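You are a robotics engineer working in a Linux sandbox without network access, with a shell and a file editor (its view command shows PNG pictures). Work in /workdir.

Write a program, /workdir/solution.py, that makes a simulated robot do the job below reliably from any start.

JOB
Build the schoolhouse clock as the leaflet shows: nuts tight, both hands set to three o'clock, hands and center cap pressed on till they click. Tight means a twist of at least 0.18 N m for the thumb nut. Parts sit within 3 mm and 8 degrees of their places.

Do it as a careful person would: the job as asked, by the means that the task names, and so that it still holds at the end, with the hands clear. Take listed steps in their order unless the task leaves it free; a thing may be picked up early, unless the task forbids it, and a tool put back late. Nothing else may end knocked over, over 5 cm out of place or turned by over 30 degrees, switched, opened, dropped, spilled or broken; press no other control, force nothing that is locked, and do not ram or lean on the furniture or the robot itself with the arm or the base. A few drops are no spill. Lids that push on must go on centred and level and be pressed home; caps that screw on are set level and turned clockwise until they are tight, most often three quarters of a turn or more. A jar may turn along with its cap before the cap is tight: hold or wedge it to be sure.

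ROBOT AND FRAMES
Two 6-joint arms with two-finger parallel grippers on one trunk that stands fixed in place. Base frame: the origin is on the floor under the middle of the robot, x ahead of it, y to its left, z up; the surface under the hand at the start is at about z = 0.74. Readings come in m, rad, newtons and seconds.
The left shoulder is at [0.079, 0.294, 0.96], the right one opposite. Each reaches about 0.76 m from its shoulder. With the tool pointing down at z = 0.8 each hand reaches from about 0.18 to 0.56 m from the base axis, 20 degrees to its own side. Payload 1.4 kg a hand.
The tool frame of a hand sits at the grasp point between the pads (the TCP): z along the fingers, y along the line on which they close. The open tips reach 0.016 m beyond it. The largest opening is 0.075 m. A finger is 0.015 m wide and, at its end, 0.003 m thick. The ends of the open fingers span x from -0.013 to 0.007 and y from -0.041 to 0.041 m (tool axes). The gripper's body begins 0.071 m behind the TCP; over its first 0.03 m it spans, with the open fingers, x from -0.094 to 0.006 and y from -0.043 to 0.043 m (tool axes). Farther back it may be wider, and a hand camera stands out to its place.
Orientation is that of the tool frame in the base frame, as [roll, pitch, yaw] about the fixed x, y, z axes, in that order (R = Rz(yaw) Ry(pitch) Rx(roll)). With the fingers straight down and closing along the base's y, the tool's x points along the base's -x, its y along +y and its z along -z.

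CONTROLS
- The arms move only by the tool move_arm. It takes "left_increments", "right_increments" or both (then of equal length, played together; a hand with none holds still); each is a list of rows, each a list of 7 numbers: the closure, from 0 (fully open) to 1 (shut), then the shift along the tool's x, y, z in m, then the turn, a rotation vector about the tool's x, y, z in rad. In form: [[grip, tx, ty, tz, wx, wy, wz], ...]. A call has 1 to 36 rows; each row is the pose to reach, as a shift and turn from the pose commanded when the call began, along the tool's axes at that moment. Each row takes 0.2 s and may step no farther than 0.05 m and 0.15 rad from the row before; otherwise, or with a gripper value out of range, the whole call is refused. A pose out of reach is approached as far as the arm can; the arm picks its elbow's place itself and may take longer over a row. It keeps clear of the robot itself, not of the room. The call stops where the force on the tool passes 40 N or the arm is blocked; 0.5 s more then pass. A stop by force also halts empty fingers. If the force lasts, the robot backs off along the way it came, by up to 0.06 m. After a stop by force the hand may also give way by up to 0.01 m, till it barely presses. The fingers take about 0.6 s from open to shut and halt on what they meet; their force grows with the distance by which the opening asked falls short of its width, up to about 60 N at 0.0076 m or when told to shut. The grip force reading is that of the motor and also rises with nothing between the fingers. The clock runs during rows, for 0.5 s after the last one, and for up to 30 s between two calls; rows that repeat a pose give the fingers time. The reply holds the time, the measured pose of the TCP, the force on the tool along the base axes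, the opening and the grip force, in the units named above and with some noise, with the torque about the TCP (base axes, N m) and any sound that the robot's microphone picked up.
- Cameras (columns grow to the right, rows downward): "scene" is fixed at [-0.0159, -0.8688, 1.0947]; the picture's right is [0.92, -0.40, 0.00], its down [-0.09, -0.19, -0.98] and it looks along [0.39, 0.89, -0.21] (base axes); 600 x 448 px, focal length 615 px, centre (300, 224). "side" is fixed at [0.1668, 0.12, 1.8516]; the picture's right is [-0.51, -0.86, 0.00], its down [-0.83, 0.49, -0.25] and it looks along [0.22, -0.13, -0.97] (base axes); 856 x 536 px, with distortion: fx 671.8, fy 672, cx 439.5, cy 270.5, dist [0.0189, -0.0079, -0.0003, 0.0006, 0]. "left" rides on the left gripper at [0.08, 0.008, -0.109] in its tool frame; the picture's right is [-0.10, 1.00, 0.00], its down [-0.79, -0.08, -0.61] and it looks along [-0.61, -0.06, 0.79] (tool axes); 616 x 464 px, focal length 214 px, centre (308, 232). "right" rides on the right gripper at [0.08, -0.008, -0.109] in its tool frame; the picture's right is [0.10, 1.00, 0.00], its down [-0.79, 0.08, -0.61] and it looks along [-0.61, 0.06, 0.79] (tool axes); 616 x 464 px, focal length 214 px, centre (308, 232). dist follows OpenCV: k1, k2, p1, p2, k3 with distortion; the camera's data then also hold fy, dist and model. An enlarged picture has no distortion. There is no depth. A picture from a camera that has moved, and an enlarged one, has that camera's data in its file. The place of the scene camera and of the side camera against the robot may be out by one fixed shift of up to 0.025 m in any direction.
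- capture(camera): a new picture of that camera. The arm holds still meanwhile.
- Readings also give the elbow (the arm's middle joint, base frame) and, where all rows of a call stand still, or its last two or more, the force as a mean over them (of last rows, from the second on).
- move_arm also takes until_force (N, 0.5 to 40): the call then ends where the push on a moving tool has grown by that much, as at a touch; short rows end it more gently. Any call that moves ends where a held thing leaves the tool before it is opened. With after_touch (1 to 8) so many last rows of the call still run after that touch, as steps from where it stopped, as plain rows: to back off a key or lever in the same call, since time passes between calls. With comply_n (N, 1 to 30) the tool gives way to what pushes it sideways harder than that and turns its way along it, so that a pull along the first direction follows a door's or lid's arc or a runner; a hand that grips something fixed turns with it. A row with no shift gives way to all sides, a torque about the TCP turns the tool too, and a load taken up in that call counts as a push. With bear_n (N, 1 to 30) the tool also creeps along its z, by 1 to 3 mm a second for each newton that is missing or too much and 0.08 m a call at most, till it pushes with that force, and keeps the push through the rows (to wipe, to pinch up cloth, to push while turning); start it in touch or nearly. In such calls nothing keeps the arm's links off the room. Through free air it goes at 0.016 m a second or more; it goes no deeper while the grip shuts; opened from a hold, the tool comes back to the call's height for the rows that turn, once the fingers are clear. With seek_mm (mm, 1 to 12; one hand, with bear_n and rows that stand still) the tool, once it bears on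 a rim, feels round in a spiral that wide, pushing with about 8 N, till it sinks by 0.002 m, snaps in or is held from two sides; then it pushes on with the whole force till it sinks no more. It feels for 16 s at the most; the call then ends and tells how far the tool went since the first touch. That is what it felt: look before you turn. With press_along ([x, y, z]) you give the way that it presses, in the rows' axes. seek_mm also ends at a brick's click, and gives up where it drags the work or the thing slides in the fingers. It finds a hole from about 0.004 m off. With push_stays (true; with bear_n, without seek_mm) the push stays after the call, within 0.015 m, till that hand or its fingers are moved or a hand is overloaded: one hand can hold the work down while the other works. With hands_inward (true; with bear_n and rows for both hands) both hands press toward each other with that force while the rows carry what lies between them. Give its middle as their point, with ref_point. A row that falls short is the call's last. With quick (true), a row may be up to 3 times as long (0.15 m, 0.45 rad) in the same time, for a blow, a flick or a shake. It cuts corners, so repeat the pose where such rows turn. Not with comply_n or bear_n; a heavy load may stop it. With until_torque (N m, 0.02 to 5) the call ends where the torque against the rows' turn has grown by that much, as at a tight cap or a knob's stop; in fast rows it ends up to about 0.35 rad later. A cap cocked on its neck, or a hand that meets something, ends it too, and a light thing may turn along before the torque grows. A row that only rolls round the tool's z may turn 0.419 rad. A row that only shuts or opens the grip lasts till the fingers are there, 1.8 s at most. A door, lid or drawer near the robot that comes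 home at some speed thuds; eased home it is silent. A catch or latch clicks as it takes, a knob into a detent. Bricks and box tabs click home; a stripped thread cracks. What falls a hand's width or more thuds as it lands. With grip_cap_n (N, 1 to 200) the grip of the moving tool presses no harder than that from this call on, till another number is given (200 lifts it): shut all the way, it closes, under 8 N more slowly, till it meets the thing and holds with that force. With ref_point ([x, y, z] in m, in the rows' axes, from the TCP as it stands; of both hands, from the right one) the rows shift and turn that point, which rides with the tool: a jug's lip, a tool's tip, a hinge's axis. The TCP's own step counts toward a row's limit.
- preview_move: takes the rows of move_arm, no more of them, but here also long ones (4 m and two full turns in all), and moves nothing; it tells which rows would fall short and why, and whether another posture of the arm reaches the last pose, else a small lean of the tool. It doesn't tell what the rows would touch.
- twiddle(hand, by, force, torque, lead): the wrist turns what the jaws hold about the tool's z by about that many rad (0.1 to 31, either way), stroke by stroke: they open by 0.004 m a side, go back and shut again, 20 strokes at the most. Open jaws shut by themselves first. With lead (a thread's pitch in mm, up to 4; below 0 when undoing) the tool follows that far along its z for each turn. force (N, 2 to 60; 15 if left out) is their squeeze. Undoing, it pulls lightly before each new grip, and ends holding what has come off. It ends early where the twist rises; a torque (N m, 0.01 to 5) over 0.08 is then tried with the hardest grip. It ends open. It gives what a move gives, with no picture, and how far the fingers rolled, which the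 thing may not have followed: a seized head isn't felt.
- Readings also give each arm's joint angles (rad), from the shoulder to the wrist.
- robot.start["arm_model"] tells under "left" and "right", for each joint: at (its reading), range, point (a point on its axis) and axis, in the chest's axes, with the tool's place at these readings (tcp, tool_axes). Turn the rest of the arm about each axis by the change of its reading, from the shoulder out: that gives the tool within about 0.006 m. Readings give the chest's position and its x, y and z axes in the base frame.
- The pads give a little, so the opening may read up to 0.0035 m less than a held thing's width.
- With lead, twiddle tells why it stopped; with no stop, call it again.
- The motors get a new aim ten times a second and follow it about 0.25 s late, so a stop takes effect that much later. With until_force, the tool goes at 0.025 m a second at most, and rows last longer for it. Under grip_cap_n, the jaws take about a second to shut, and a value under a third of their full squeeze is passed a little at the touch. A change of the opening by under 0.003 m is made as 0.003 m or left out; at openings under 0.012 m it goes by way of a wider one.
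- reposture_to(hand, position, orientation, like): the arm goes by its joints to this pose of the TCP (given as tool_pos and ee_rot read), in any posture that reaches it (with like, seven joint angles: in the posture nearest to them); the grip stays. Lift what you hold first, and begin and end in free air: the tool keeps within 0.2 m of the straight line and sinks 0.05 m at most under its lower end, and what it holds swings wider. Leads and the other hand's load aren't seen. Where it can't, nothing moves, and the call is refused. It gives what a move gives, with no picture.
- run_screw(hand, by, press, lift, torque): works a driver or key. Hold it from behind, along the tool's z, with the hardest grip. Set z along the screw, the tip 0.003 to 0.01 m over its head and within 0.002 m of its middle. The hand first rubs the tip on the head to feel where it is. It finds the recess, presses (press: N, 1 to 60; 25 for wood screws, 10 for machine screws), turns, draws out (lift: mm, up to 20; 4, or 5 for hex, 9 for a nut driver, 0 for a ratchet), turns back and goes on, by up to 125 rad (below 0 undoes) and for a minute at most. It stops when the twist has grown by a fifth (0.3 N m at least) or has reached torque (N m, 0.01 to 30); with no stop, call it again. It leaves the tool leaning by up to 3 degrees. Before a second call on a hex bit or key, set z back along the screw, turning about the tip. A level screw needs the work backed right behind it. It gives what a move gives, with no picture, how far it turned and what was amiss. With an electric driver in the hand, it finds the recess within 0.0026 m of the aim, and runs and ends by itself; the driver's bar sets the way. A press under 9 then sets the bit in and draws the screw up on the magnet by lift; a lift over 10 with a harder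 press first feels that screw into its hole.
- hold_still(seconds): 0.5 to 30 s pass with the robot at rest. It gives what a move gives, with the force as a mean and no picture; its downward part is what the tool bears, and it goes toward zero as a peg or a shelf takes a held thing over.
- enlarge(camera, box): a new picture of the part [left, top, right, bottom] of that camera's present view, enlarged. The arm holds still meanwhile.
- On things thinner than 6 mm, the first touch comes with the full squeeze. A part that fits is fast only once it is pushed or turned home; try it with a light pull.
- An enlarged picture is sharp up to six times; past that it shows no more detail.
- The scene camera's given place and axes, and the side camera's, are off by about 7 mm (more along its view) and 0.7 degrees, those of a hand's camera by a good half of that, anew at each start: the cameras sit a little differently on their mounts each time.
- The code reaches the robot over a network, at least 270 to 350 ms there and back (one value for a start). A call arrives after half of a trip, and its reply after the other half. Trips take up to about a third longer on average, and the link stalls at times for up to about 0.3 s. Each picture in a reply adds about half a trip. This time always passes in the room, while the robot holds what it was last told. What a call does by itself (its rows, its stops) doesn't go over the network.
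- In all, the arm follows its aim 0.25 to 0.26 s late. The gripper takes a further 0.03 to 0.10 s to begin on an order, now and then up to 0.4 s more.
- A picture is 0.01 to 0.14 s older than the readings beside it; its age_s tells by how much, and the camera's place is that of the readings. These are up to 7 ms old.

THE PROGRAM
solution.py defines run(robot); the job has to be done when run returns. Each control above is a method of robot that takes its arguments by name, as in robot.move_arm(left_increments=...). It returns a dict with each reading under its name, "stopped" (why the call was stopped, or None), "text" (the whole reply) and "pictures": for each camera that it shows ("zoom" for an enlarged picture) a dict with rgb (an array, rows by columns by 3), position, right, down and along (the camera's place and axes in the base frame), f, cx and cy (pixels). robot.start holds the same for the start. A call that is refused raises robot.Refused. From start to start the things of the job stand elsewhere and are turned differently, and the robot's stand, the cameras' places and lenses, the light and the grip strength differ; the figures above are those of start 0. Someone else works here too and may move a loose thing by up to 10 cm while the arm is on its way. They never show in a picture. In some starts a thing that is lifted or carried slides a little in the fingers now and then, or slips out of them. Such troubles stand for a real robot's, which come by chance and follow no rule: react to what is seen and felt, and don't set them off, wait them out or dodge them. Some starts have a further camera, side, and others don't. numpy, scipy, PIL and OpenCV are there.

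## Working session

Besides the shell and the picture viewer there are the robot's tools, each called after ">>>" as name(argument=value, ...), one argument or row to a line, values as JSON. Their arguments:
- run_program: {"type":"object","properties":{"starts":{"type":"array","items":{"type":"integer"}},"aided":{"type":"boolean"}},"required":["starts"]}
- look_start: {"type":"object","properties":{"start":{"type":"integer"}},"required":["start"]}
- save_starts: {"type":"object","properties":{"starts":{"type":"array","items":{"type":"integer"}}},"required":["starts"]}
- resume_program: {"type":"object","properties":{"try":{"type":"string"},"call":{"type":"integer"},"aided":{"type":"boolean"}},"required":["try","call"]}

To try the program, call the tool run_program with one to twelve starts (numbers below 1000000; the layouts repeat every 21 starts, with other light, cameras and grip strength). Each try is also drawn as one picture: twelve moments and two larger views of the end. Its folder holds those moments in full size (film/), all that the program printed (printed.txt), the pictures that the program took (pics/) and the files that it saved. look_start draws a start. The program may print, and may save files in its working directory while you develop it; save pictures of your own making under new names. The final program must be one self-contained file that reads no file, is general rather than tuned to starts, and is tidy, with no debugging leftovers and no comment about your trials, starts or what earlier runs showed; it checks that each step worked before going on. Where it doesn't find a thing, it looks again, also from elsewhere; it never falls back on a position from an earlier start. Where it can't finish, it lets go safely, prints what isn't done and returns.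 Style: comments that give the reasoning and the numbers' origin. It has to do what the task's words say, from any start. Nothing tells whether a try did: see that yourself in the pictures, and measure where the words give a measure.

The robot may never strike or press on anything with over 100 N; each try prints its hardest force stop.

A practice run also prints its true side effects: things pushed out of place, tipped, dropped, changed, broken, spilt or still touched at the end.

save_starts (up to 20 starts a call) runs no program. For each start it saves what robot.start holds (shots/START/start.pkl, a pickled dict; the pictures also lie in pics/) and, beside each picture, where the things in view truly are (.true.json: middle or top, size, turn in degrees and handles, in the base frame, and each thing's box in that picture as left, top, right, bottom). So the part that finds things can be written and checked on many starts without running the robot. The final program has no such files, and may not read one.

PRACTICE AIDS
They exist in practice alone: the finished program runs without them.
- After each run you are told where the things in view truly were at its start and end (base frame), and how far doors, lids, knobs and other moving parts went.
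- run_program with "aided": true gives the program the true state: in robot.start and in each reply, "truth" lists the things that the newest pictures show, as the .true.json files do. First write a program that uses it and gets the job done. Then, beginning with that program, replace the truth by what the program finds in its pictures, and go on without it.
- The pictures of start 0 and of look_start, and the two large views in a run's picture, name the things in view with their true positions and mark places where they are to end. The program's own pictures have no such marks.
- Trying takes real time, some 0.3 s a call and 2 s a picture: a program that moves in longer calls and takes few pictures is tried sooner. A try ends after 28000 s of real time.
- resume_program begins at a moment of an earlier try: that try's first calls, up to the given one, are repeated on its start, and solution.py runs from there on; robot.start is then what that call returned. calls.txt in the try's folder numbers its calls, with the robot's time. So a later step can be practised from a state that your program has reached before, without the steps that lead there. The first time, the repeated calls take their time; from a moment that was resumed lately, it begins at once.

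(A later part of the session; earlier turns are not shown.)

```bash
cd /workdir; wc -l src/*.py dev/*.py; ls runs | tail -20
```

```text
   147 src/a_base.py
   102 src/b_models.py
   227 src/c_vision.py
   194 src/d_arm.py
   136 src/e_sight.py
   135 src/f_room.py
   289 src/g_bench.py
   247 src/h_plan.py
   430 src/i_moves.py
    38 src/j_job.py
     4 dev/all0.py
    62 dev/b0.py
    14 dev/build.py
    29 dev/calib0.py
    15 dev/dial_fit.py
    42 dev/dry.py
    42 dev/fitfing.py
    20 dev/fitparts.py
    24 dev/fitparts2.py
    16 dev/kin0.py
    26 dev/lay.py
     7 dev/lib.py
    53 dev/m0.py
    16 dev/mont.py
     9 dev/show.py
     9 dev/sv.py
    12 dev/t.py
    15 dev/t_room.py
    68 dev/tools.py
     7 dev/u.py
   105 dev/v0.py
    53 dev/x1.py
    20 dev/x10.py
    26 dev/x11.py
    25 dev/x12.py
    15 dev/x13.py
    25 dev/x14.py
    39 dev/x15.py
    11 dev/x16.py
    22 dev/x2.py
    34 dev/x3.py
    15 dev/x4.py
    20 dev/x5.py
    19 dev/x6.py
    20 dev/x7.py
    23 dev/x8.py
    25 dev/x9.py
    99 dev/xh.py
  3031 total
016_start12
017_start12
018_start12
019_start12
020_start12
021_start12
022_start12
023_start12
024_start13
024_start17
024_start18
024_start5
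025_start0
025_start1
025_start2
025_start3
025_start4
025_start5
025_start6
025_start7
```

```bash
cd /workdir; cat src/a_base.py src/b_models.py
```

```text
"""Build the schoolhouse clock."""
import re

import cv2
import numpy as np
from scipy import ndimage
from scipy.optimize import least_squares
from scipy.spatial.distance import cdist
from scipy.spatial.transform import Rotation

inv = np.linalg.inv
norm = np.linalg.norm
MM = 1e-3
DEG = np.pi / 180


class Trouble(Exception):
    """A step did not work out; the caller may look again and retry."""


# ---------------------------------------------------------------- geometry

def rot(vector):
    return Rotation.from_rotvec(vector).as_matrix()


def rotvec(R):
    return Rotation.from_matrix(R).as_rotvec()


def about(axis, angle):
    """Rotation about a frame axis (0, 1, 2); angle may be an array."""
    angle = np.asarray(angle, float)
    i, j = (axis + 1) % 3, (axis + 2) % 3
    R = np.zeros(angle.shape + (3, 3))
    R[..., axis, axis] = 1
    R[..., i, i] = R[..., j, j] = np.cos(angle)
    R[..., j, i] = np.sin(angle)
    R[..., i, j] = -np.sin(angle)
    return R


def pose(R=np.eye(3), p=(0, 0, 0)):
    """4 x 4 pose(s) from rotation(s) and position(s)."""
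    R, p = np.asarray(R, float), np.asarray(p, float)
    T = np.zeros(np.broadcast_shapes(R.shape[:-2], p.shape[:-1]) + (4, 4))
    T[..., :3, :3], T[..., :3, 3], T[..., 3, 3] = R, p, 1
    return T


def shift(x=0.0, y=0.0, z=0.0):
    return pose(p=(x, y, z))


def spin(angle):
    return pose(about(2, angle))


def apply(T, points):
    return np.asarray(points) @ T[:3, :3].T + T[:3, 3]


def twist(T):
    return np.r_[T[:3, 3], rotvec(T[:3, :3])]


def untwist(x):
    return pose(rot(x[3:]), x[:3])


def wrap(angle):
    return (angle + np.pi) % (2 * np.pi) - np.pi


def yaw_of(T):
    return np.arctan2(T[1, 0], T[0, 0])


def lean_of(T):
    """Angle between a pose's z axis and the vertical."""
    return np.arccos(np.clip(T[2, 2], -1, 1))


def flat(T):
    """The pose with its z axis set upright."""
    return pose(about(2, yaw_of(T)), T[:3, 3])


# -------------------------------------------------------------- kinematics
# Link sizes and joint ranges are those of robot.start["arm_model"].  The six
# angles here are base yaw, shoulder, elbow, wrist pitch, wrist side tilt and
# roll, with the same sense for both arms.

DOWN = np.diag([-1.0, 1.0, -1.0])      # fingers down, closing along y
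UPPER_ARM = 0.264
FOREARM = np.array([0.245, 0, 0.060])
WRIST_DROP = 0.074                     # pitch axis to the wrist's centre
WRIST_TO_TCP = np.array([0.044, 0, 0.1663])
FULL_STRETCH = UPPER_ARM + norm(FOREARM)
LOWEST = np.array([-2.58, -1.535, 0.24, -1.535, -1.535, -2.059])
HIGHEST = np.array([2.58, 2.059, 3.054, 1.535, 1.535, 2.059])


def forward(base, q):
    """Pose of the TCP for six joint angles."""
    elbow = q[1] + q[2] - np.pi / 2
    pitch = elbow + q[3] - np.pi / 2
    wrist = ((0.02, 0, 0) + about(1, q[1]) @ (0, 0, UPPER_ARM)
             + about(1, elbow) @ FOREARM + about(1, pitch) @ (0, 0, -WRIST_DROP))
    R = about(2, q[0]) @ about(1, pitch) @ about(0, q[4]) @ about(2, q[5]) @ DOWN
    return pose(R, base + about(2, q[0]) @ wrist + R @ WRIST_TO_TCP)


def inverse(base, T):
    """Joint angles for TCP pose(s), and the stretch (m) that is left."""
    R = T[..., :3, :3]
    wrist = T[..., :3, 3] - R @ WRIST_TO_TCP - base
    yaw = np.arctan2(wrist[..., 1], wrist[..., 0])
    M = about(2, -yaw) @ R @ DOWN
    pitch = np.arctan2(M[..., 0, 2], M[..., 2, 2])
    x = np.hypot(wrist[..., 0], wrist[..., 1]) - 0.02 + WRIST_DROP * np.sin(pitch)
    z = wrist[..., 2] + WRIST_DROP * np.cos(pitch)
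    span = np.hypot(x, z)
    cosine = (UPPER_ARM ** 2 + span ** 2 - FOREARM @ FOREARM) / (2 * UPPER_ARM * span)
    shoulder = np.pi / 2 - np.arctan2(z, x) - np.arccos(np.clip(cosine, -1, 1))
    elbow = np.arctan2(FOREARM[2], FOREARM[0]) - np.arctan2(
        z - UPPER_ARM * np.cos(shoulder), x - UPPER_ARM * np.sin(shoulder))
    q = np.stack([yaw, shoulder, elbow - shoulder + np.pi / 2, pitch - elbow + np.pi / 2,
                  -np.arcsin(np.clip(M[..., 1, 2], -1, 1)),
                  np.arctan2(M[..., 1, 0], M[..., 1, 1])], -1)
    return q, FULL_STRETCH - span


def way(base, A, B):
    """Poses from A to B: evenly by the joints, but with the height on a straight line."""
    a, b = inverse(base, A)[0], inverse(base, B)[0]
    n = 2 + int(max(norm(B[:3, 3] - A[:3, 3]) / 0.03, norm(b - a) / 0.12))
    poses = []
    for t in (1 - np.cos(np.arange(1, n + 1) * np.pi / n)) / 2:
        poses.append(forward(base, a + t * (b - a)))
        poses[-1][2, 3] = A[2, 3] + t * (B[2, 3] - A[2, 3])
    return poses


def tool_axes(yaw, tilt=0.0):
    """Fingers down, leaning by tilt so that they point towards azimuth yaw."""
    return about(2, yaw) @ about(1, -np.asarray(tilt, float)) @ DOWN


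# ------------------------------------------------------------------ shapes
# A shape is a list of convex pieces (corner points, material), bottom first,
# so that painting them in order gives the view from above.  Sizes are in mm,
# measured in enlarged pictures of the kit.  The origin is under the bore; on
# the back and the dial +y is twelve o'clock and +x three o'clock.

def circle(diameter, z, centre=(0, 0), corners=48):
    a = np.arange(corners) * 2 * np.pi / corners
    r = diameter / 2 * (1 + (np.pi / corners) ** 2 / 3)     # same mean radius
    return np.c_[centre[0] + r * np.cos(a), centre[1] + r * np.sin(a),
                 np.full(corners, z)] * MM


def cylinder(diameter, z0, z1, chamfer=0.0, centre=(0, 0)):
    return np.vstack([circle(diameter, z0, centre), circle(diameter, z1 - chamfer, centre),
                      circle(diameter - 2 * chamfer, z1, centre)])


def prism(corners, z0, z1):
    return np.array([(x, y, z) for z in (z0, z1) for x, y in corners]) * MM


def wheel(teeth, root, tip, widths, height):
    """The root disc and the teeth; widths are at a tooth's foot, middle, tip."""
    radii = (root / 2 - 0.5, (root + tip) / 4, tip / 2)
    tooth = prism([(r, s * w / 2) for r, w in zip(radii, widths) for s in (-1, 1)], 0, height)
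    return [tooth @ about(2, 2 * np.pi * k / teeth) for k in range(teeth)] + [
        cylinder(root, 0, height)]


def clock_hand(hub, stem, neck, barb, tip):
    return [prism([(x, s * stem / 2) for x in (hub / 2 - 2, neck) for s in (-1, 1)], 0, 2.65),
            prism([(neck, -barb / 2), (tip, 0), (neck, barb / 2)], 0, 2.65),
            cylinder(hub, 0, 8.3, 0.55)]


def coloured(pieces, material):
    return [(piece, material) for piece in pieces]


def moved(shape, T):
    return [(apply(T, piece), material) for piece, material in shape]


POSTS = ((0, 84.7), (57.5, -57.5), (-57.5, -57.5))
SHORT_PIN = (32.25, 0)
PLATE_TOP, POST_TOP, STUD_TOP, SHORT_PIN_TOP, LONG_PIN_TOP = 8.1, 24.2, 34.8, 23.4, 61.2
DIAL_TOP = 4.0

BACK_PLATE = coloured([prism([(-72.2, -72.3), (72.2, -72.3), (72.2, 63.6), (-72.2, 63.6)],
                             0, PLATE_TOP),
                       prism([(-78.3, 63.6), (78.3, 63.6), (0, 114.4)], 0, PLATE_TOP)], "wood")
BACK_POSTS = [(cylinder(15.9, PLATE_TOP, POST_TOP, 0, c), "post") for c in POSTS]
STUDS = [(cylinder(6, POST_TOP, STUD_TOP, 0.9, c), "steel") for c in POSTS]
PINS = [(cylinder(4.9, PLATE_TOP, SHORT_PIN_TOP, 0.8, SHORT_PIN), "steel"),
        (cylinder(5.9, PLATE_TOP, LONG_PIN_TOP, 0.9), "steel")]

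SHAPES = {
    "back": BACK_PLATE + BACK_POSTS + STUDS + PINS,
    "minute gear": coloured(wheel(10, 12.2, 18.85, (2.2, 2.4, 0.7), 6.6)
                            + [cylinder(11.9, 6.6, 38), cylinder(9.8, 38, 45.95)], "yellow"),
    "double gear": coloured(wheel(30, 44.65, 51.15, (3.7, 2.45, 0.8), 6.05)
                            + [cylinder(13, 6, 15)], "green"),
    "hour gear": coloured(wheel(32, 47.8, 54.35, (3.7, 2.45, 0.85), 6.05)
                          + [cylinder(21, 6, 22), cylinder(18.1, 22, 30.5, 0.5)], "blue"),
    "dial": [(prism([(-72.6, -72.6), (72.6, -72.6), (72.6, 62.2), (-72.6, 62.2)],
                    DIAL_TOP, DIAL_TOP), "red"),
             (prism([(-81.2, 62.2), (81.2, 62.2), (0, 114.9)], DIAL_TOP, DIAL_TOP), "roof"),
             (circle(128.9, DIAL_TOP), "yellow"), (circle(124.5, DIAL_TOP), "white"),
             (cylinder(50, DIAL_TOP, 12), "unseen")],
    "nut": [(cylinder(25.9, 0, 10, 0.4), "dark")],
    "hour hand": coloured(clock_hand(27, 9.05, 26.35, 14.95, 39.3), "red"),
    "minute hand": coloured(clock_hand(19.95, 6.3, 44.55, 12.25, 57.4), "blue"),
    "cap": [(cylinder(17.1, 0, 10.4, 2.0), "yellow")],
}

# What stands out of the dial once the gears are on, in the back's frame.
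AXLE = [(cylinder(21, 28, 36.6), "unseen"), (cylinder(18.1, 36.6, 45, 0.5), "blue"),
        (cylinder(11.9, 45, 46.1), "yellow"), (cylinder(9.8, 46.1, 54.05), "yellow"),
        (cylinder(5.9, 54.05, LONG_PIN_TOP, 0.9), "unseen")]

TIP_Z = 0.016      # the fingers' ends, along the tool's z


def finger_shape(opening):
    """Both fingers and the gripper's body, in the tool frame."""
    shape = []
    for side in (-1, 1):
        def section(z, rear, front_thickness, rear_thickness):
            x, y = 6.5 + 0.0094 * (16 - z), opening / MM / 2 + 0.028 * (16 - z)
            return [(x, side * y, z), (x, side * (y + front_thickness), z),
                    (rear, side * y, z), (rear, side * (y + rear_thickness), z)]
        end, knee = section(16, -6.0, 2.96, 2.96), section(-10.2, -28.0, 6.73, 6.73)
        middle = section(-30, -41.6, 14.2, 11.4)
        root = section(-50, -94, 24, 24) + section(-71, -94, 27, 27)
        shape += [(np.array(end + knee) * MM, "dark"), (np.array(knee + middle) * MM, "dark"),
                  (np.array(middle + root) * MM, "unseen")]
    body = [(x, y) for x in (-94, 7) for y in (-52, 52)]
    return shape + [(prism(body, -101, -68), "unseen"),
                    (cylinder(84, -150, -101, 0, (-44, 0)), "unseen")]
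```

```bash
cd /workdir; cat src/c_vision.py src/d_arm.py
```

```text
# ------------------------------------------------------------------ vision
# Hue, its tolerance (degrees), and the ranges of saturation and value of each
# material.  They are wide because every picture has its own exposure and cast.
MATERIALS = {
    "yellow": (48, 13, 0.50, 1.1, 50, 300), "green": (135, 30, 0.30, 1.1, 20, 300),
    "blue": (225, 18, 0.42, 1.1, 30, 300), "red": (358, 14, 0.40, 1.1, 45, 300),
    "wood": (37, 16, 0.18, 0.68, 60, 300), "post": (23, 9, 0.42, 0.85, 40, 235),
    "steel": (0, 999, -1, 0.30, 40, 300), "white": (0, 999, -1, 0.22, 130, 300),
    "roof": (222, 30, 0.18, 0.60, 35, 165), "dark": (0, 999, -1, 0.45, -20, 135),
}


def ramp(x, width):
    return np.clip(0.5 + x / width, 0, 1)


def likeness(material, rgb, bright=None):
    """How much (0..1) pixels look like a material; dark is relative to bright."""
    hsv = cv2.cvtColor(np.ascontiguousarray(rgb, np.float32), cv2.COLOR_RGB2HSV)
    h, s, v = hsv[..., 0], hsv[..., 1], hsv[..., 2]
    hue, tolerance, s0, s1, v0, v1 = MATERIALS[material]
    if material == "dark":
        s = s * v / (v + 15)               # noise must not pass for colour
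    like = (ramp(tolerance - np.abs((h - hue + 180) % 360 - 180), 6) * ramp(s - s0, 0.12)
            * ramp(s1 - s, 0.12) * ramp(v - v0, 20) * ramp(v1 - v, 30))
    if material == "dark":
        bright = np.percentile(v, 75) if bright is None else bright
        like = like * ramp(0.66 - v / np.maximum(bright, 70), 0.15)
    return like


def hull(uv):
    return cv2.convexHull(uv.astype(np.float32), returnPoints=False)[:, 0]


def paint(image, uv, value):
    corners = np.round(np.clip(uv[hull(uv)], -2e4, 2e4) * 16).astype(np.int32)
    cv2.fillConvexPoly(image, corners, value, 8, 4)


class View:
    """A picture, the camera's pose, and the pixels that the hand hides."""

    def __init__(self, rgb, f, centre, T):
        self.rgb, self.f, self.centre, self.T = rgb, f, np.asarray(centre, float), T
        self.height, self.width = rgb.shape[:2]
        self.hidden = np.zeros(rgb.shape[:2], np.uint8)

    def pixels(self, points):
        C = (np.asarray(points) - self.T[:3, 3]) @ self.T[:3, :3]
        return self.f * C[..., :2] / np.maximum(C[..., 2:], 1e-3) + self.centre

    def on_plane(self, uv, z):
        """The points at height z that these pixels look at."""
        uv = (np.asarray(uv, float) - self.centre) / self.f
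        ray = np.concatenate([uv, np.ones(uv.shape[:-1] + (1,))], -1) @ self.T[:3, :3].T
        return self.T[:3, 3] + ray * (z - self.T[2, 3]) / np.minimum(ray[..., 2:], -1e-3)

    def inside(self, uv, border=0):
        return ((uv >= border) & (uv <= (self.width - 1 - border,
                                         self.height - 1 - border))).all(-1)

    def labels(self, shape, T):
        """For each pixel, 1 + the index of the piece that is seen there."""
        image = np.zeros((self.height, self.width), np.uint8)
        for k, (piece, _) in enumerate(shape):
            paint(image, self.pixels(apply(T, piece)), k + 1)
        return image

    def hide(self, shape, T):
        """Mask what the shape covers, and 0.7 mm round it at the fingertips."""
        size = 2 * int(2 + 0.005 * self.f) + 1
        self.hidden |= cv2.dilate(self.labels(shape, T), np.ones((size, size))) > 0

    def window(self, low, high, size):
        """The part between two pixel corners, scaled to about size pixels."""
        x0, y0 = np.clip(low, 0, (self.width - 8, self.height - 8)).astype(int)
        x1, y1 = np.clip(high, (x0 + 8, y0 + 8), (self.width, self.height)).astype(int)
        scale = min(1.0, size / max(x1 - x0, y1 - y0))
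        rgb = cv2.resize(self.rgb[y0:y1, x0:x1], None, fx=scale, fy=scale,
                         interpolation=cv2.INTER_AREA)
        view = View(rgb, self.f * scale, (self.centre - (x0, y0) + 0.5) * scale - 0.5, self.T)
        view.hidden = cv2.resize(self.hidden[y0:y1, x0:x1], rgb.shape[1::-1],
                                 interpolation=cv2.INTER_NEAREST)
        return view


def outline(view, shape, T, spacing=5.0):
    """Visible points where one material of the shape borders on another.

    Gives the points (shape frame), their outward normals in the picture, and
    their materials.
    """
    points, normals, index = [], [], []
    for k, (piece, material) in enumerate(shape):
        uv = view.pixels(apply(T, piece))
        a = hull(uv)
        b = np.roll(a, -1)
        side = uv[b] - uv[a]
        length = norm(side, axis=1) + 1e-9
        run = np.r_[0, np.cumsum(length)]
        if material == "unseen" or run[-1] > 2e4:
            continue
        s = np.arange(spacing / 2, run[-1], spacing)
        e = np.searchsorted(run, s) - 1
        t = ((s - run[e]) / length[e])[:, None]
        points.append(piece[a[e]] * (1 - t) + piece[b[e]] * t)
        normals.append(np.c_[side[e, 1], -side[e, 0]] / length[e, None])
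        index.append(np.full(len(s), k + 1))
    if not points:
        return np.zeros((0, 3)), np.zeros((0, 2)), np.zeros(0, str)
    points, normals, index = (np.concatenate(x) for x in (points, normals, index))
    uv = view.pixels(apply(T, points))
    keep = view.inside(uv, 4)
    points, normals, index, uv = points[keep], normals[keep], index[keep], uv[keep]

    def beside(image, distance):
        u, v = np.round(uv + distance * normals).astype(int).T
        return image[v, u]

    labels = view.labels(shape, T)
    materials = np.array([""] + [material for _, material in shape])
    outer = beside(labels, 2.5)
    keep = ((beside(labels, -1.5) == index) & (outer < index)
            & (materials[outer] != materials[index]) & (beside(view.hidden, 0) == 0))
    return points[keep], normals[keep], materials[index[keep]]


def find_edges(view, uv, normals, materials, reach):
    """Along each normal, the offset (px) at which its material ends."""
    s = np.arange(-reach - 5, reach + 6.0)
    profile = 0
    for sideways in (-1, 0, 1):
        q = (uv + sideways * normals[:, ::-1] * (-1, 1))[:, None] + s[:, None] * normals[:, None]
        profile = profile + cv2.remap(view.rgb, q.astype(np.float32), None, cv2.INTER_LINEAR,
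                                      borderMode=cv2.BORDER_REPLICATE) / 3
    gradient = np.gradient(profile, axis=1)
    slope = norm(gradient, axis=2)
    drop = np.zeros(slope.shape)
    for material in set(materials):
        rows = materials == material
        like = likeness(material, profile[rows], profile[rows].max((1, 2))[:, None])
        drop[rows] = sum(np.roll(like, k, 1) - np.roll(like, -k, 1) for k in (2, 3)) / 2
    peak = (slope >= np.roll(slope, 1, 1)) & (slope > np.roll(slope, -1, 1))
    score = np.maximum(drop, 0) * slope / (slope + 12) * (peak & (np.abs(s) <= reach))
    rows = np.arange(len(uv))
    k = np.argmax(score * np.exp(-0.7 * (s / reach) ** 2), 1)
    found = score[rows, k] > 0.08
    # The centroid of the gradient's peak places the edge to a tenth of a pixel.
    k, near = np.clip(k, 2, len(s) - 3), np.arange(-2, 3)
    weight = np.stack([(gradient[rows, k + j] * gradient[rows, k]).sum(1) for j in near], 1)
    weight = np.maximum(weight - 0.25 * slope[rows, k, None] ** 2, 0)
    return s[k] + weight @ near / (weight.sum(1) + 1e-9), found


def fit(view, shape, T, sigma, reaches=(16, 8, 4, 3)):
    """Move the shape until its outline lies on the edges in the picture.

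    sigma is how far the pose may differ from T, along and about its own axes;
    reaches say how far (px) edges are sought in each round.  Gives the pose
    and the share of the outline that was matched.
    """
    prior, stiffness = T, np.diag(1 / np.asarray(sigma, float) ** 2)
    for reach in reaches:
        points, normals, materials = outline(view, shape, T)
        if len(points) < 10:
            return T, 0.0
        uv = view.pixels(apply(T, points))
        offset, found = find_edges(view, uv, normals, materials, reach)
        if found.sum() < 10:
            return T, 0.0
        edges = (uv + offset[:, None] * normals)[found]
        points, normals = points[found], normals[found]
        for step in range(6):
            local = inv(view.T) @ T
            C = apply(local, points)
            errors = ((view.pixels(apply(T, points)) - edges) * normals).sum(1)
            g = np.c_[normals, -(normals * C[:, :2]).sum(1) / C[:, 2]] * view.f / C[:, 2:]
            g = g @ local[:3, :3]
            jacobian = np.c_[g, np.cross(points, g)]
            # Wrong edges lose their weight as the scale shrinks to a pixel.
            weight = (1 + (errors / max(1.0, reach / 2 * 0.6 ** step)) ** 2) ** -2
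            pull = jacobian.T @ (weight * errors) + stiffness @ twist(inv(prior) @ T)
            T = T @ untwist(-np.linalg.solve((jacobian.T * weight) @ jacobian + stiffness, pull))
    matched = np.abs(errors) < np.maximum(1.5, 0.3 * MM * view.f / C[:, 2])
    return T, float(matched.sum() / len(found))


def corners(shape, T):
    return apply(T, np.vstack([piece for piece, _ in shape]))


def match(view, shape, T, search, turns=(0.0,), plane=None):
    """Slide the shape's silhouette over the picture, by up to search (m).

    The shape stays in the plane with this normal (its own xy plane if None).
    Gives the best pose and its score: 1 where each material fills its place
    and ends there, 0 where nothing is seen, below 0 on bare table.
    """
    uv = view.pixels(np.vstack([corners(shape, T @ spin(a)) for a in turns[::4]]))
    middle = corners(shape, T).mean(0)
    pad = search * view.f / max(apply(inv(view.T), middle)[2], 0.05) + 0.1 * np.ptp(uv, axis=0)
    size = min(260, 56 * (np.ptp(uv, axis=0) + 2 * pad).max() / np.ptp(uv, axis=0).max())
    part = view.window(uv.min(0) - pad, uv.max(0) + pad, size)
    reach = int(pad.max() * part.f / view.f) + 1
    materials = np.array([""] + [material for _, material in shape])
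    evidence = {m: cv2.copyMakeBorder((2 * likeness(m, part.rgb) - 1) * (part.hidden == 0),
                                      *[reach] * 4, cv2.BORDER_CONSTANT, value=0)
                for m in set(materials) - {"", "unseen", "steel"}}
    best = (-np.inf, T, None)
    for angle in turns:
        seen, total, area = materials[part.labels(shape, T @ spin(angle))], 0, 1
        for material, image in evidence.items():
            inside = (seen == material).astype(np.float32)
            stencil = 2 * inside - cv2.dilate(inside, np.ones((7, 7)))
            total = total + cv2.matchTemplate(image.astype(np.float32), stencil, cv2.TM_CCORR)
            area += np.abs(stencil).sum()
        _, score, _, at = cv2.minMaxLoc(total / area)
        if score > best[0]:
            best = (score, T @ spin(angle), np.array(at) - reach)
    score, T, moved_by = best
    normal = T[:3, 2] if plane is None else plane
    ray = part.T[:3, :3] @ np.r_[(part.pixels(middle) + moved_by - part.centre) / part.f, 1]
    point = part.T[:3, 3] + ray * ((middle - part.T[:3, 3]) @ normal) / (ray @ normal)
    return shift(*(point - middle)) @ T, score


# --------------------------------------------------------------------- arm

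TABLE = 0.74
# Friction lets each joint rest this far (rad) from its aim, to either side.
SLACK = np.array([5, 14, 10, 6, 4, 7]) * 1e-3
# Swinging the aim to and fro, less and less, leaves the joints mid-slack.
DITHER = np.outer((0, 2, -2, 1.7, -1.7, 1.4, -1.4, 1.1, -1.1, 0.8, -0.8, 0.5, -0.5, 0),
                  SLACK * (1, 1, -1, 1, 1, 1))
# N m per rad by which a joint is held off its aim, from pushes on the table.
STIFFNESS = np.array([80, 80, 80, 10, 10, 10])
# What the motors' readings miss: six joint offsets (rad), then the bending
# (rad per m of lever under the hand's weight) of joints two to five.
FLAWS = np.array([0, -0.02, 0, 0, 0, 0, 0.025, 0.01, 0.12, 0.06])
FLAWS_SIGMA = np.array([0.015, 0.02, 0.03, 0.04, 0.04, 0.05, 0.03, 0.05, 0.06, 0.08])
HAND_CENTRE = np.array([-0.04, 0, -0.12])
FULL_OPENING = 0.075


def camera_pose(picture):
    axes = np.array([picture["right"], picture["down"], picture["along"]], float).T
    return pose(Rotation.from_matrix(axes).as_matrix(), picture["position"])


def view_of(picture, T):
    return View(np.asarray(picture["rgb"], np.float32), picture["f"],
                (picture["cx"] - 0.5, picture["cy"] - 0.5), T)


def between(A, B, step=0.03, turn=0.12):
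    """Evenly spaced poses on the straight way from A (left out) to B."""
    way = twist(inv(A) @ B)
    n = max(1, int(np.ceil(max(norm(way[:3]) / step, norm(way[3:]) / turn))))
    return [A @ untwist(way * k / n) for k in range(1, n + 1)]


class Arm:
    """One arm.  Poses passed in are true ones; aims and readings are the motors'."""

    def __init__(self, robot, side):
        self.robot, self.side = robot, side
        self.base = np.array([0.06, 0.3 if side == "left" else -0.3, 0.96])
        self.flaws = FLAWS.copy()
        self.opening = FULL_OPENING
        self.load = None           # the part in the fingers
        self.held = None           # its pose in the tool frame
        self.grasp = None          # the tool's pose on it, as that was planned
        self.snaps = 0             # how many clicks have been heard
        self.note(robot.start)
        self.aim = self.reading
        self.mount = inv(self.reading) @ camera_pose(robot.start["pictures"][side])

    def note(self, reply):
        self.reply = reply
        self.reading = pose(Rotation.from_euler("xyz", reply[self.side + "_ee_rot"]).as_matrix(),
                            reply[self.side + "_tool_pos"])
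        self.width = reply[self.side + "_gripper_width"]
        self.snaps += "snap" in reply["text"]

    def joints(self, T):
        return inverse(self.base, T)[0]

    def azimuth(self, point):
        return np.arctan2(point[1] - self.base[1], point[0] - self.base[0])

    def levers(self, q):
        """How far (m) the hand's weight hangs out from joints two to five."""
        elbow = q[1] + q[2] - np.pi / 2
        pitch = elbow + q[3] - np.pi / 2
        hand = (apply(forward(self.base, q), HAND_CENTRE) - self.base) @ about(2, q[0])
        joints = np.cumsum([0.02, UPPER_ARM * np.sin(q[1]), (about(1, elbow) @ FOREARM)[0]])
        return np.r_[hand[0] - joints, -hand[1] * np.cos(pitch)]

    def errors(self, q, flaws):
        return flaws[:6] + np.r_[0, flaws[6:] * self.levers(q), 0]

    def actual(self, reading):
        q = self.joints(reading)
        return forward(self.base, q + self.errors(q, self.flaws))

    def nominal(self, T):
        """What the motors read when the tool truly is at T."""
        q = true = self.joints(T)
        for _ in range(3):
            q = true - self.errors(q, self.flaws)
        return forward(self.base, q)

    @property
    def tool(self):
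        return self.actual(self.reading)

    def play(self, aims, opening=None, **options):
        """Run through the aims, in as few calls as the limits on rows allow."""
        if opening is not None:
            self.opening = opening
        grip = float(np.clip(1 - self.opening / FULL_OPENING, 0, 1))
        turn = 0.40 if options.get("quick") else 0.14
        steps = []
        for T in aims:
            steps += between(steps[-1] if steps else self.aim, T, 0.045, turn)
        while steps:
            rows = [np.zeros(6)]
            for T in steps[:36]:
                row = twist(inv(self.aim) @ T)
                if norm(row[3:] - rows[-1][3:]) > np.pi:         # past half a turn
                    row[3:] *= 1 - 2 * np.pi / norm(row[3:])
                if norm(row[3:] - rows[-1][3:]) > 1.06 * turn or norm(row[3:]) > 4.2:
                    break
                rows.append(row)
            done, steps = [self.aim] + steps[:len(rows) - 1], steps[len(rows) - 1:]
            self.note(self.robot.move_arm(
                **{self.side + "_increments": [[grip, *map(float, row)] for row in rows[1:]]},
                **options))
            record("play", self, options, len(rows) - 1)  #dev
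            short = re.search(r"out of reach[^\n]*?row (\d+)", self.reply["text"])
            if self.reply["stopped"]:
                self.aim = self.reading
                raise Trouble(f"the {self.side} arm was stopped: {self.reply['stopped']}")
            if short:
                self.aim = done[int(short.group(1)) - 1]
                raise Trouble(f"the {self.side} arm fell short")
            self.aim = done[-1]

    def travel(self, stops, opening=None):
        """Go through free air by way of these poses."""
        aims = [self.aim]
        for T in stops:
            aims += way(self.base, aims[-1], self.nominal(T))
        self.play(aims[1:], opening)

    def settle(self, T):
        """Come to rest near T with no joint caught at the end of its slack."""
        q = self.joints(self.nominal(T))
        self.play([forward(self.base, q + swing) for swing in DITHER])
        # What is left is the arm's sag; from now on it counts as aimed at.
        self.aim = self.reading

    def bend(self, q, push):
        """How far beyond q the joints must aim to push down with this force."""
        z = [forward(self.base, q + d)[2, 3] for d in np.eye(7, 6) * 1e-5]
        return -push * (np.array(z[:6]) - z[6]) / 1e-5 / STIFFNESS

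    def follow(self, poses, opening=None, push=0.0, **options):
        """Run through true poses, each joint led by its slack so that none lags.

        push (N, one for all poses or one each) is kept up after the last pose.
        """
        q = np.array([self.joints(self.nominal(T)) for T in poses])
        q = q + [self.bend(a, n) for a, n in zip(q, np.broadcast_to(push, len(q)))]
        steps = np.diff(q, axis=0, prepend=[self.joints(self.aim)])
        lead = SLACK * np.tanh(steps / (0.3 * max(0.1, 1 / len(q)) * SLACK))
        self.play([forward(self.base, a) for a in np.vstack([q + lead, q[-1:]])],
                  opening, **options)

    def glide(self, T, step=0.01):
        """Go straight to T."""
        self.follow(between(self.actual(self.aim), T, step))

    def ease(self):
        """Stop pushing."""
        self.glide(self.tool, 0.015)

    def rise(self, height):
        T = self.tool
        self.follow(between(self.actual(self.aim), T, 0.015)
                    + between(T, shift(z=height) @ T, 0.012))

    def tool_for(self, T):
        """The tool pose that brings the load to T; a round one need not be turned for it."""
        if self.load is None or self.load.name in ROUND:
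            T = T @ spin(yaw_of(self.grasp @ self.held))
        return T @ inv(self.held)

    def set_fingers(self, opening):
        self.play([self.aim], opening)

    def look(self, points=None, margin=1.25):
        """A picture of the hand's camera, enlarged round the points if any are given."""
        T = self.tool @ self.mount
        if points is None:
            reply, name = self.robot.capture(camera=self.side), self.side
        else:
            whole = view_of(self.robot.start["pictures"][self.side], T)
            size = np.array([whole.width, whole.height])
            uv = whole.pixels(points)
            half = size / 2 * np.clip((np.ptp(uv, axis=0) / size).max() * margin, 1 / 6, 1)
            middle = np.clip((uv.min(0) + uv.max(0)) / 2, half, size - half)
            box = [int(x) for x in np.r_[middle - half, middle + half]]
            reply, name = self.robot.enlarge(camera=self.side, box=box), "zoom"
        self.snaps += "snap" in reply["text"]
        view = view_of(reply["pictures"][name], T)
        view.hide(finger_shape(self.width), self.tool)
        return view
```

```bash
cd /workdir; cat src/e_sight.py src/f_room.py
```

```text
# --------------------------------------------------------------- measuring
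# For each part: the material to look for, the number of turns to try in the
# first match, and its teeth.
LOOKS = {
    "back": ("wood", 24, 0), "dial": ("red", 24, 0),
    "minute gear": ("yellow", 1, 10), "double gear": ("green", 1, 30),
    "hour gear": ("blue", 1, 32), "nut": ("dark", 1, 0),
    "hour hand": ("red", 24, 0), "minute hand": ("blue", 36, 0), "cap": ("yellow", 1, 0),
}
LARGE = ("back", "dial")
REACH = 0.80       # nothing farther from both shoulders can belong to the job


def find_mount(arm):
    """Place the camera against the open fingers, which it always sees; True if done."""
    fingers = finger_shape(arm.width)
    view = arm.look(apply(arm.tool, [(x, y, z) for x in (-0.02, 0.01) for y in (-0.045, 0.045)
                                     for z in (-0.012, TIP_Z)]), 1.25)
    view.hidden[:] = 0
    results = []
    # The given place is least sure along the line of sight.
    for depth in (0, -8, 8):
        T = shift(*view.T[:3, 2] * depth * MM) @ arm.tool
        T, _ = match(view, fingers, T, 0.012, plane=view.T[:3, 2])
        results.append(fit(view, fingers, T, [4 * MM] * 3 + [0.007] * 3, (30, 16, 8, 4, 3)))
    T, share = max(results, key=lambda result: result[1])
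    snap("fingers", view, (fingers, T))  #dev
    log("mount", [round(r[1], 2) for r in results], mm(inv(arm.tool) @ T))  #dev
    if share > 0.8:
        arm.mount = inv(T) @ view.T
    return share > 0.8


def blobs(view, name, level=TABLE):
    """Places where a patch of the part's colour and about its size is seen."""
    shape, material = SHAPES[name], LOOKS[name][0]
    is_material = np.array([False] + [m == material for _, m in shape])
    points = corners(shape, np.eye(4))
    mask = (likeness(material, view.rgb) > 0.5) & (view.hidden == 0)
    _, _, stats, centres = cv2.connectedComponentsWithStats(mask.astype(np.uint8))
    for area, uv in zip(stats[1:, cv2.CC_STAT_AREA], centres[1:]):
        if area < 8:
            continue
        T = shift(*view.on_plane(uv, level + 0.3 * points[:, 2].max())[:2], level)
        if np.hypot(T[0, 3] - 0.06, abs(T[1, 3]) - 0.3) > REACH:
            continue
        box = np.ptp(view.pixels(apply(T, points)), axis=0).prod()
        if 0.03 * box < area < 1.6 * box:
            if 0.35 < area / max(is_material[view.labels(shape, T)].sum(), 1) < 1.75:
                yield T


def place_in(view, name, T, search, sigma, turns=None, shape=None):
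    """A part's pose from one picture and a guess; also how well it fits (0..1).

    The guess may be off by search (m) and by these turns (any turn if None).
    """
    _, steps, teeth = LOOKS[name]
    shape, large = shape or SHAPES[name], name in LARGE
    guesses = [T]
    if turns is None and steps > 1:
        T, score = match(view, shape, T, search, np.arange(steps) * 2 * np.pi / steps)
        if score < 0:
            return T, 0.0
        # A house looks much the same after a quarter turn, so all four are fitted.
        guesses = [T @ spin(k * np.pi / 2) for k in range(4 if large else 1)]
        search, turns = (0.03 if large else 0), (0, -0.1, 0.1)
    results = []
    for T in guesses:
        if search > 5 * MM:
            T, _ = match(view, shape, T, search, turns or (0,))
        T, score = match(view, shape, T, 4 * MM)
        if score < 0.05:
            results.append((T, 0.0))
            continue
        reaches = (30, 20, 12, 8, 4, 3) if large else (12, 8, 4, 3)
        results += [fit(view, shape, T @ spin(k * np.pi / 2 / max(teeth, 1)), sigma, reaches)
                    for k in range(4 if teeth else 1)]
    return max(results, key=lambda result: result[1])


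class Calibration:
    """Learns the arms' flaws from how one thing that lies flat on the table looks.

    Every picture tells the camera's height and lean, and since the thing stays
    where it is, two pictures also tell the rest.
    """

    def __init__(self, arms):
        self.arms = arms
        self.sightings = []

    def add(self, arm, T):
        """T is the pose that the arm has just measured; gives it corrected."""
        seen = inv(arm.tool @ arm.mount) @ T
        self.sightings.append((self.arms.index(arm), arm.joints(arm.reading), seen))
        flaws = least_squares(self.misfit, np.concatenate([a.flaws for a in self.arms]),
                              loss="soft_l1", f_scale=3.0, x_scale=np.tile(FLAWS_SIGMA, 2),
                              max_nfev=20).x
        for a, own in zip(self.arms, flaws.reshape(2, -1)):
            a.flaws = own
        return arm.tool @ arm.mount @ seen

    def misfit(self, flaws):
        flaws, rows = flaws.reshape(2, -1), []
        for k, q, seen in self.sightings:
            arm = self.arms[k]
            T = forward(arm.base, q + arm.errors(q, flaws[k])) @ arm.mount @ seen
            rows.append([T[2, 3] - TABLE, T[0, 2], T[1, 2], T[0, 3], T[1, 3], yaw_of(T)])
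        rows = np.array(rows)
        rows[:, 3:] = wrap(rows[:, 3:] - rows[0, 3:])
        rows[:, 3:] -= rows[:, 3:].mean(0)
        return np.r_[((flaws - FLAWS) / FLAWS_SIGMA).ravel(),
                     (rows / (MM, 0.005, 0.005, MM, MM, 0.005)).ravel()]


def lookout(arm, point, roll=0.0, tilt=0.0, distance=0.15):
    """A tool pose from which the point shows just before the fingertips.

    The tool leans further where the arm would not reach otherwise.
    """
    for tilt in np.arange(tilt, 1.0, 0.05):
        R = tool_axes(arm.azimuth(point), tilt) @ about(2, -roll)
        T = pose(R, np.asarray(point) - R @ (0.03, 0, distance))
        if inverse(arm.base, T)[1] > 0.03:
            break
    return T


def outlook(arm, inward, radius, tilt, height):
    """A tool pose high over the table, swung towards the robot's middle by inward."""
    azimuth = -np.sign(arm.base[1]) * inward
    return pose(tool_axes(azimuth, tilt), np.r_[arm.base[:2], TABLE + height]
                + about(2, azimuth) @ (radius, 0, 0))


# -------------------------------------------------------------------- room
# The table is mapped on a grid.  Nothing is known about things that are not
# of the kit, except that the bare table does not show where they stand.

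CELL = 0.003
GRID_CORNER = np.array([-0.09, -0.72])
GRID = GRID_CORNER + CELL * np.indices((340, 480)).transpose(1, 2, 0)
LEVELS = np.array([3, 8.5, 12, 16, 23, 31, 38, 47, 62, 80, 100, 130, 160, 200, 250]) * MM


def cell(points):
    index = np.round((np.asarray(points)[..., :2] - GRID_CORNER) / CELL).astype(int)
    index = np.clip(index, 0, np.array(GRID.shape[:2]) - 1)
    return index[..., 0], index[..., 1]


def distance_to(mask):
    return CELL * cv2.distanceTransform((~mask).astype(np.uint8), cv2.DIST_L2, 5).clip(0, 999)


def heights_of(pieces):
    """A map of how high above the table these convex pieces stand."""
    heights = np.zeros(GRID.shape[:2], np.float32)
    for piece in sorted(pieces, key=lambda piece: piece[:, 2].max()):
        paint(heights, ((piece[:, :2] - GRID_CORNER) / CELL)[:, ::-1], piece[:, 2].max() - TABLE)
    return heights


def bare_pixels(view, near):
    """Where the picture has the colour that the table has round a point.

    Shadows keep the ratios of the colours.  The table is bluer than the wall
    and the paper, so the bluer of the grey pixels give its tint.
    """
    red, green, blue = np.log(cv2.GaussianBlur(view.rgb, (0, 0), 1.3) + 4).transpose(2, 0, 1)
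    tint, cast = blue - red, green - (blue + red) / 2
    ground = view.on_plane(np.indices(tint.shape)[::-1].transpose(1, 2, 0), TABLE)
    grey = (np.abs(tint) < 0.35) & (np.abs(cast) < 0.12) & (green > 4.2) & (view.hidden == 0)
    sample = grey & (norm(ground - near, axis=2) < 0.22)
    if sample.sum() < 1500:
        return None
    tint -= np.percentile(tint[sample], 65)
    return ((tint > -0.045) & (tint < 0.11) & (np.abs(cast - np.median(cast[sample])) < 0.06)
            & (green > np.median(green[sample]) - 0.65))


class Room:
    """The bare table, its near edge, the walls at its ends, and foreign things."""

    def __init__(self, views, kit, near):
        """kit lists (shape, pose) of the parts as they lay when the views were taken."""
        ground = np.dstack([GRID, np.full(GRID.shape[:2], TABLE)])
        votes = np.zeros((2,) + GRID.shape[:2])
        for view in views:
            bare = bare_pixels(view, near)
            if bare is None:
                continue
            uv = view.pixels(ground)
            u, v = np.clip(uv, 0, (view.width - 1, view.height - 1)).astype(int).transpose(2, 0, 1)
            covered = sum(view.labels(shape, T) > 0 for shape, T in kit)
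            seen = view.inside(uv) & (view.hidden[v, u] == 0) & (covered[v, u] == 0)
            weight = seen / norm(ground - view.T[:3, 3], axis=2) ** 2
            votes += weight * bare[v, u], weight
        under_kit = heights_of([piece for shape, T in kit for piece, _ in moved(shape, T)]) > 0
        bare = (votes[0] > 0.4 * votes[1]) | (distance_to(under_kit) < 0.012)
        # Specks of either kind are noise: the smallest thing here is 17 mm wide.
        bare = ndimage.binary_opening(ndimage.binary_closing(bare, iterations=2), iterations=4)
        regions, _ = ndimage.label(bare)
        self.bare = np.isin(regions, regions[under_kit & bare])

        # The near edge is the side, facing the robot, along which most table lies.
        points, best = GRID[self.bare], 0
        for angle in np.arange(-60, 61) * DEG:
            depth = points @ (np.cos(angle), np.sin(angle))
            edge = np.percentile(depth, 1)
            count = (depth < edge + 0.03).sum()
            if count > best:
                best, self.axes, self.edge = count, about(2, angle)[:2, :2], edge
        # Where the table ends to the left or right, a wall has to be expected.
        across = points @ self.axes[:, 1]
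        self.ends = np.percentile(across, (0.3, 99.7))
        # A foreign thing may be taller the wider it is: the leaflet rises by 1.6 to 1.
        foreign = ~self.bare & (GRID @ self.axes[:, 0] > self.edge + 0.015)
        self.heights = foreign * np.clip(1.6 * distance_to(self.bare), 0.02, LEVELS[-1])


def hand_balls(opening):
    """Centres (tool frame) and radii of balls that enclose a hand.

    The farther from the fingertips, the less sure is a ball's place, so 3 % of
    that distance are added to its radius.
    """
    half = opening / MM / 2
    balls = [(x, side * (half + y), z, radius)
             for xs, y, z, radius in (((-3.5, 4), 1.5, 13.5, 2.5), ((-10, 2), 2.5, 2, 4.5),
                                      ((-22, -10, 1), 4, -10, 6), ((-34, -17, -1), 8, -30, 8),
                                      ((-80, -55, -30, -6), 12, -58, 13))
             for x in xs for side in (-1, 1)]
    balls += [(x, y, -85, 17) for x in (-78, -44, -9) for y in (-46, -15, 15, 46)]
    balls += [(x, y, -115, 21) for x in (25, 58, 88) for y in (-8, 8)]       # camera
    balls += [(-44, 0, -145, 50), (-44, 0, -195, 55)]                        # wrist
    balls = np.array(balls) * MM
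    return balls[:, :3], balls[:, 3] + 0.03 * norm(balls[:, :3] - (0, 0, TIP_Z), axis=1)


def carried(T, points):
    """Points of the tool frame in the base frame, for an array of tool poses."""
    return points @ np.swapaxes(T[..., :3, :3], -1, -2) + T[..., None, :3, 3]


class Obstacles:
    """The room, these convex pieces, and for each arm the rest of the robot."""

    def __init__(self, room, pieces, robot):
        self.room, self.robot = room, robot
        heights = np.maximum(room.heights, heights_of(pieces))
        self.maps = np.dstack([distance_to(heights > low) for low in np.r_[MM, LEVELS[:-1]]])

    def distance(self, arm, points):
        above = np.maximum(points[..., 2:] - TABLE - LEVELS, 0)
        across = points[..., :2] @ self.room.axes[:, 1]
        centres, radii = self.robot[arm]
        return np.minimum.reduce([
            np.hypot(self.maps[cell(points)], above).min(-1),
            across - self.room.ends[0], self.room.ends[1] - across,
            (cdist(points.reshape(-1, 3), centres) - radii).min(1).reshape(across.shape)])

    def clearance(self, arm, T, opening):
        """Free room (m) round the hand at tool pose(s) T; only its tips may near the table."""
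        centres, radii = hand_balls(opening)
        points = carried(T, centres)
        over_table = (points[..., 2] - TABLE - radii)[..., centres[:, 2] < -0.02].min(-1)
        return np.minimum((self.distance(arm, points) - radii).min(-1), over_table)
```

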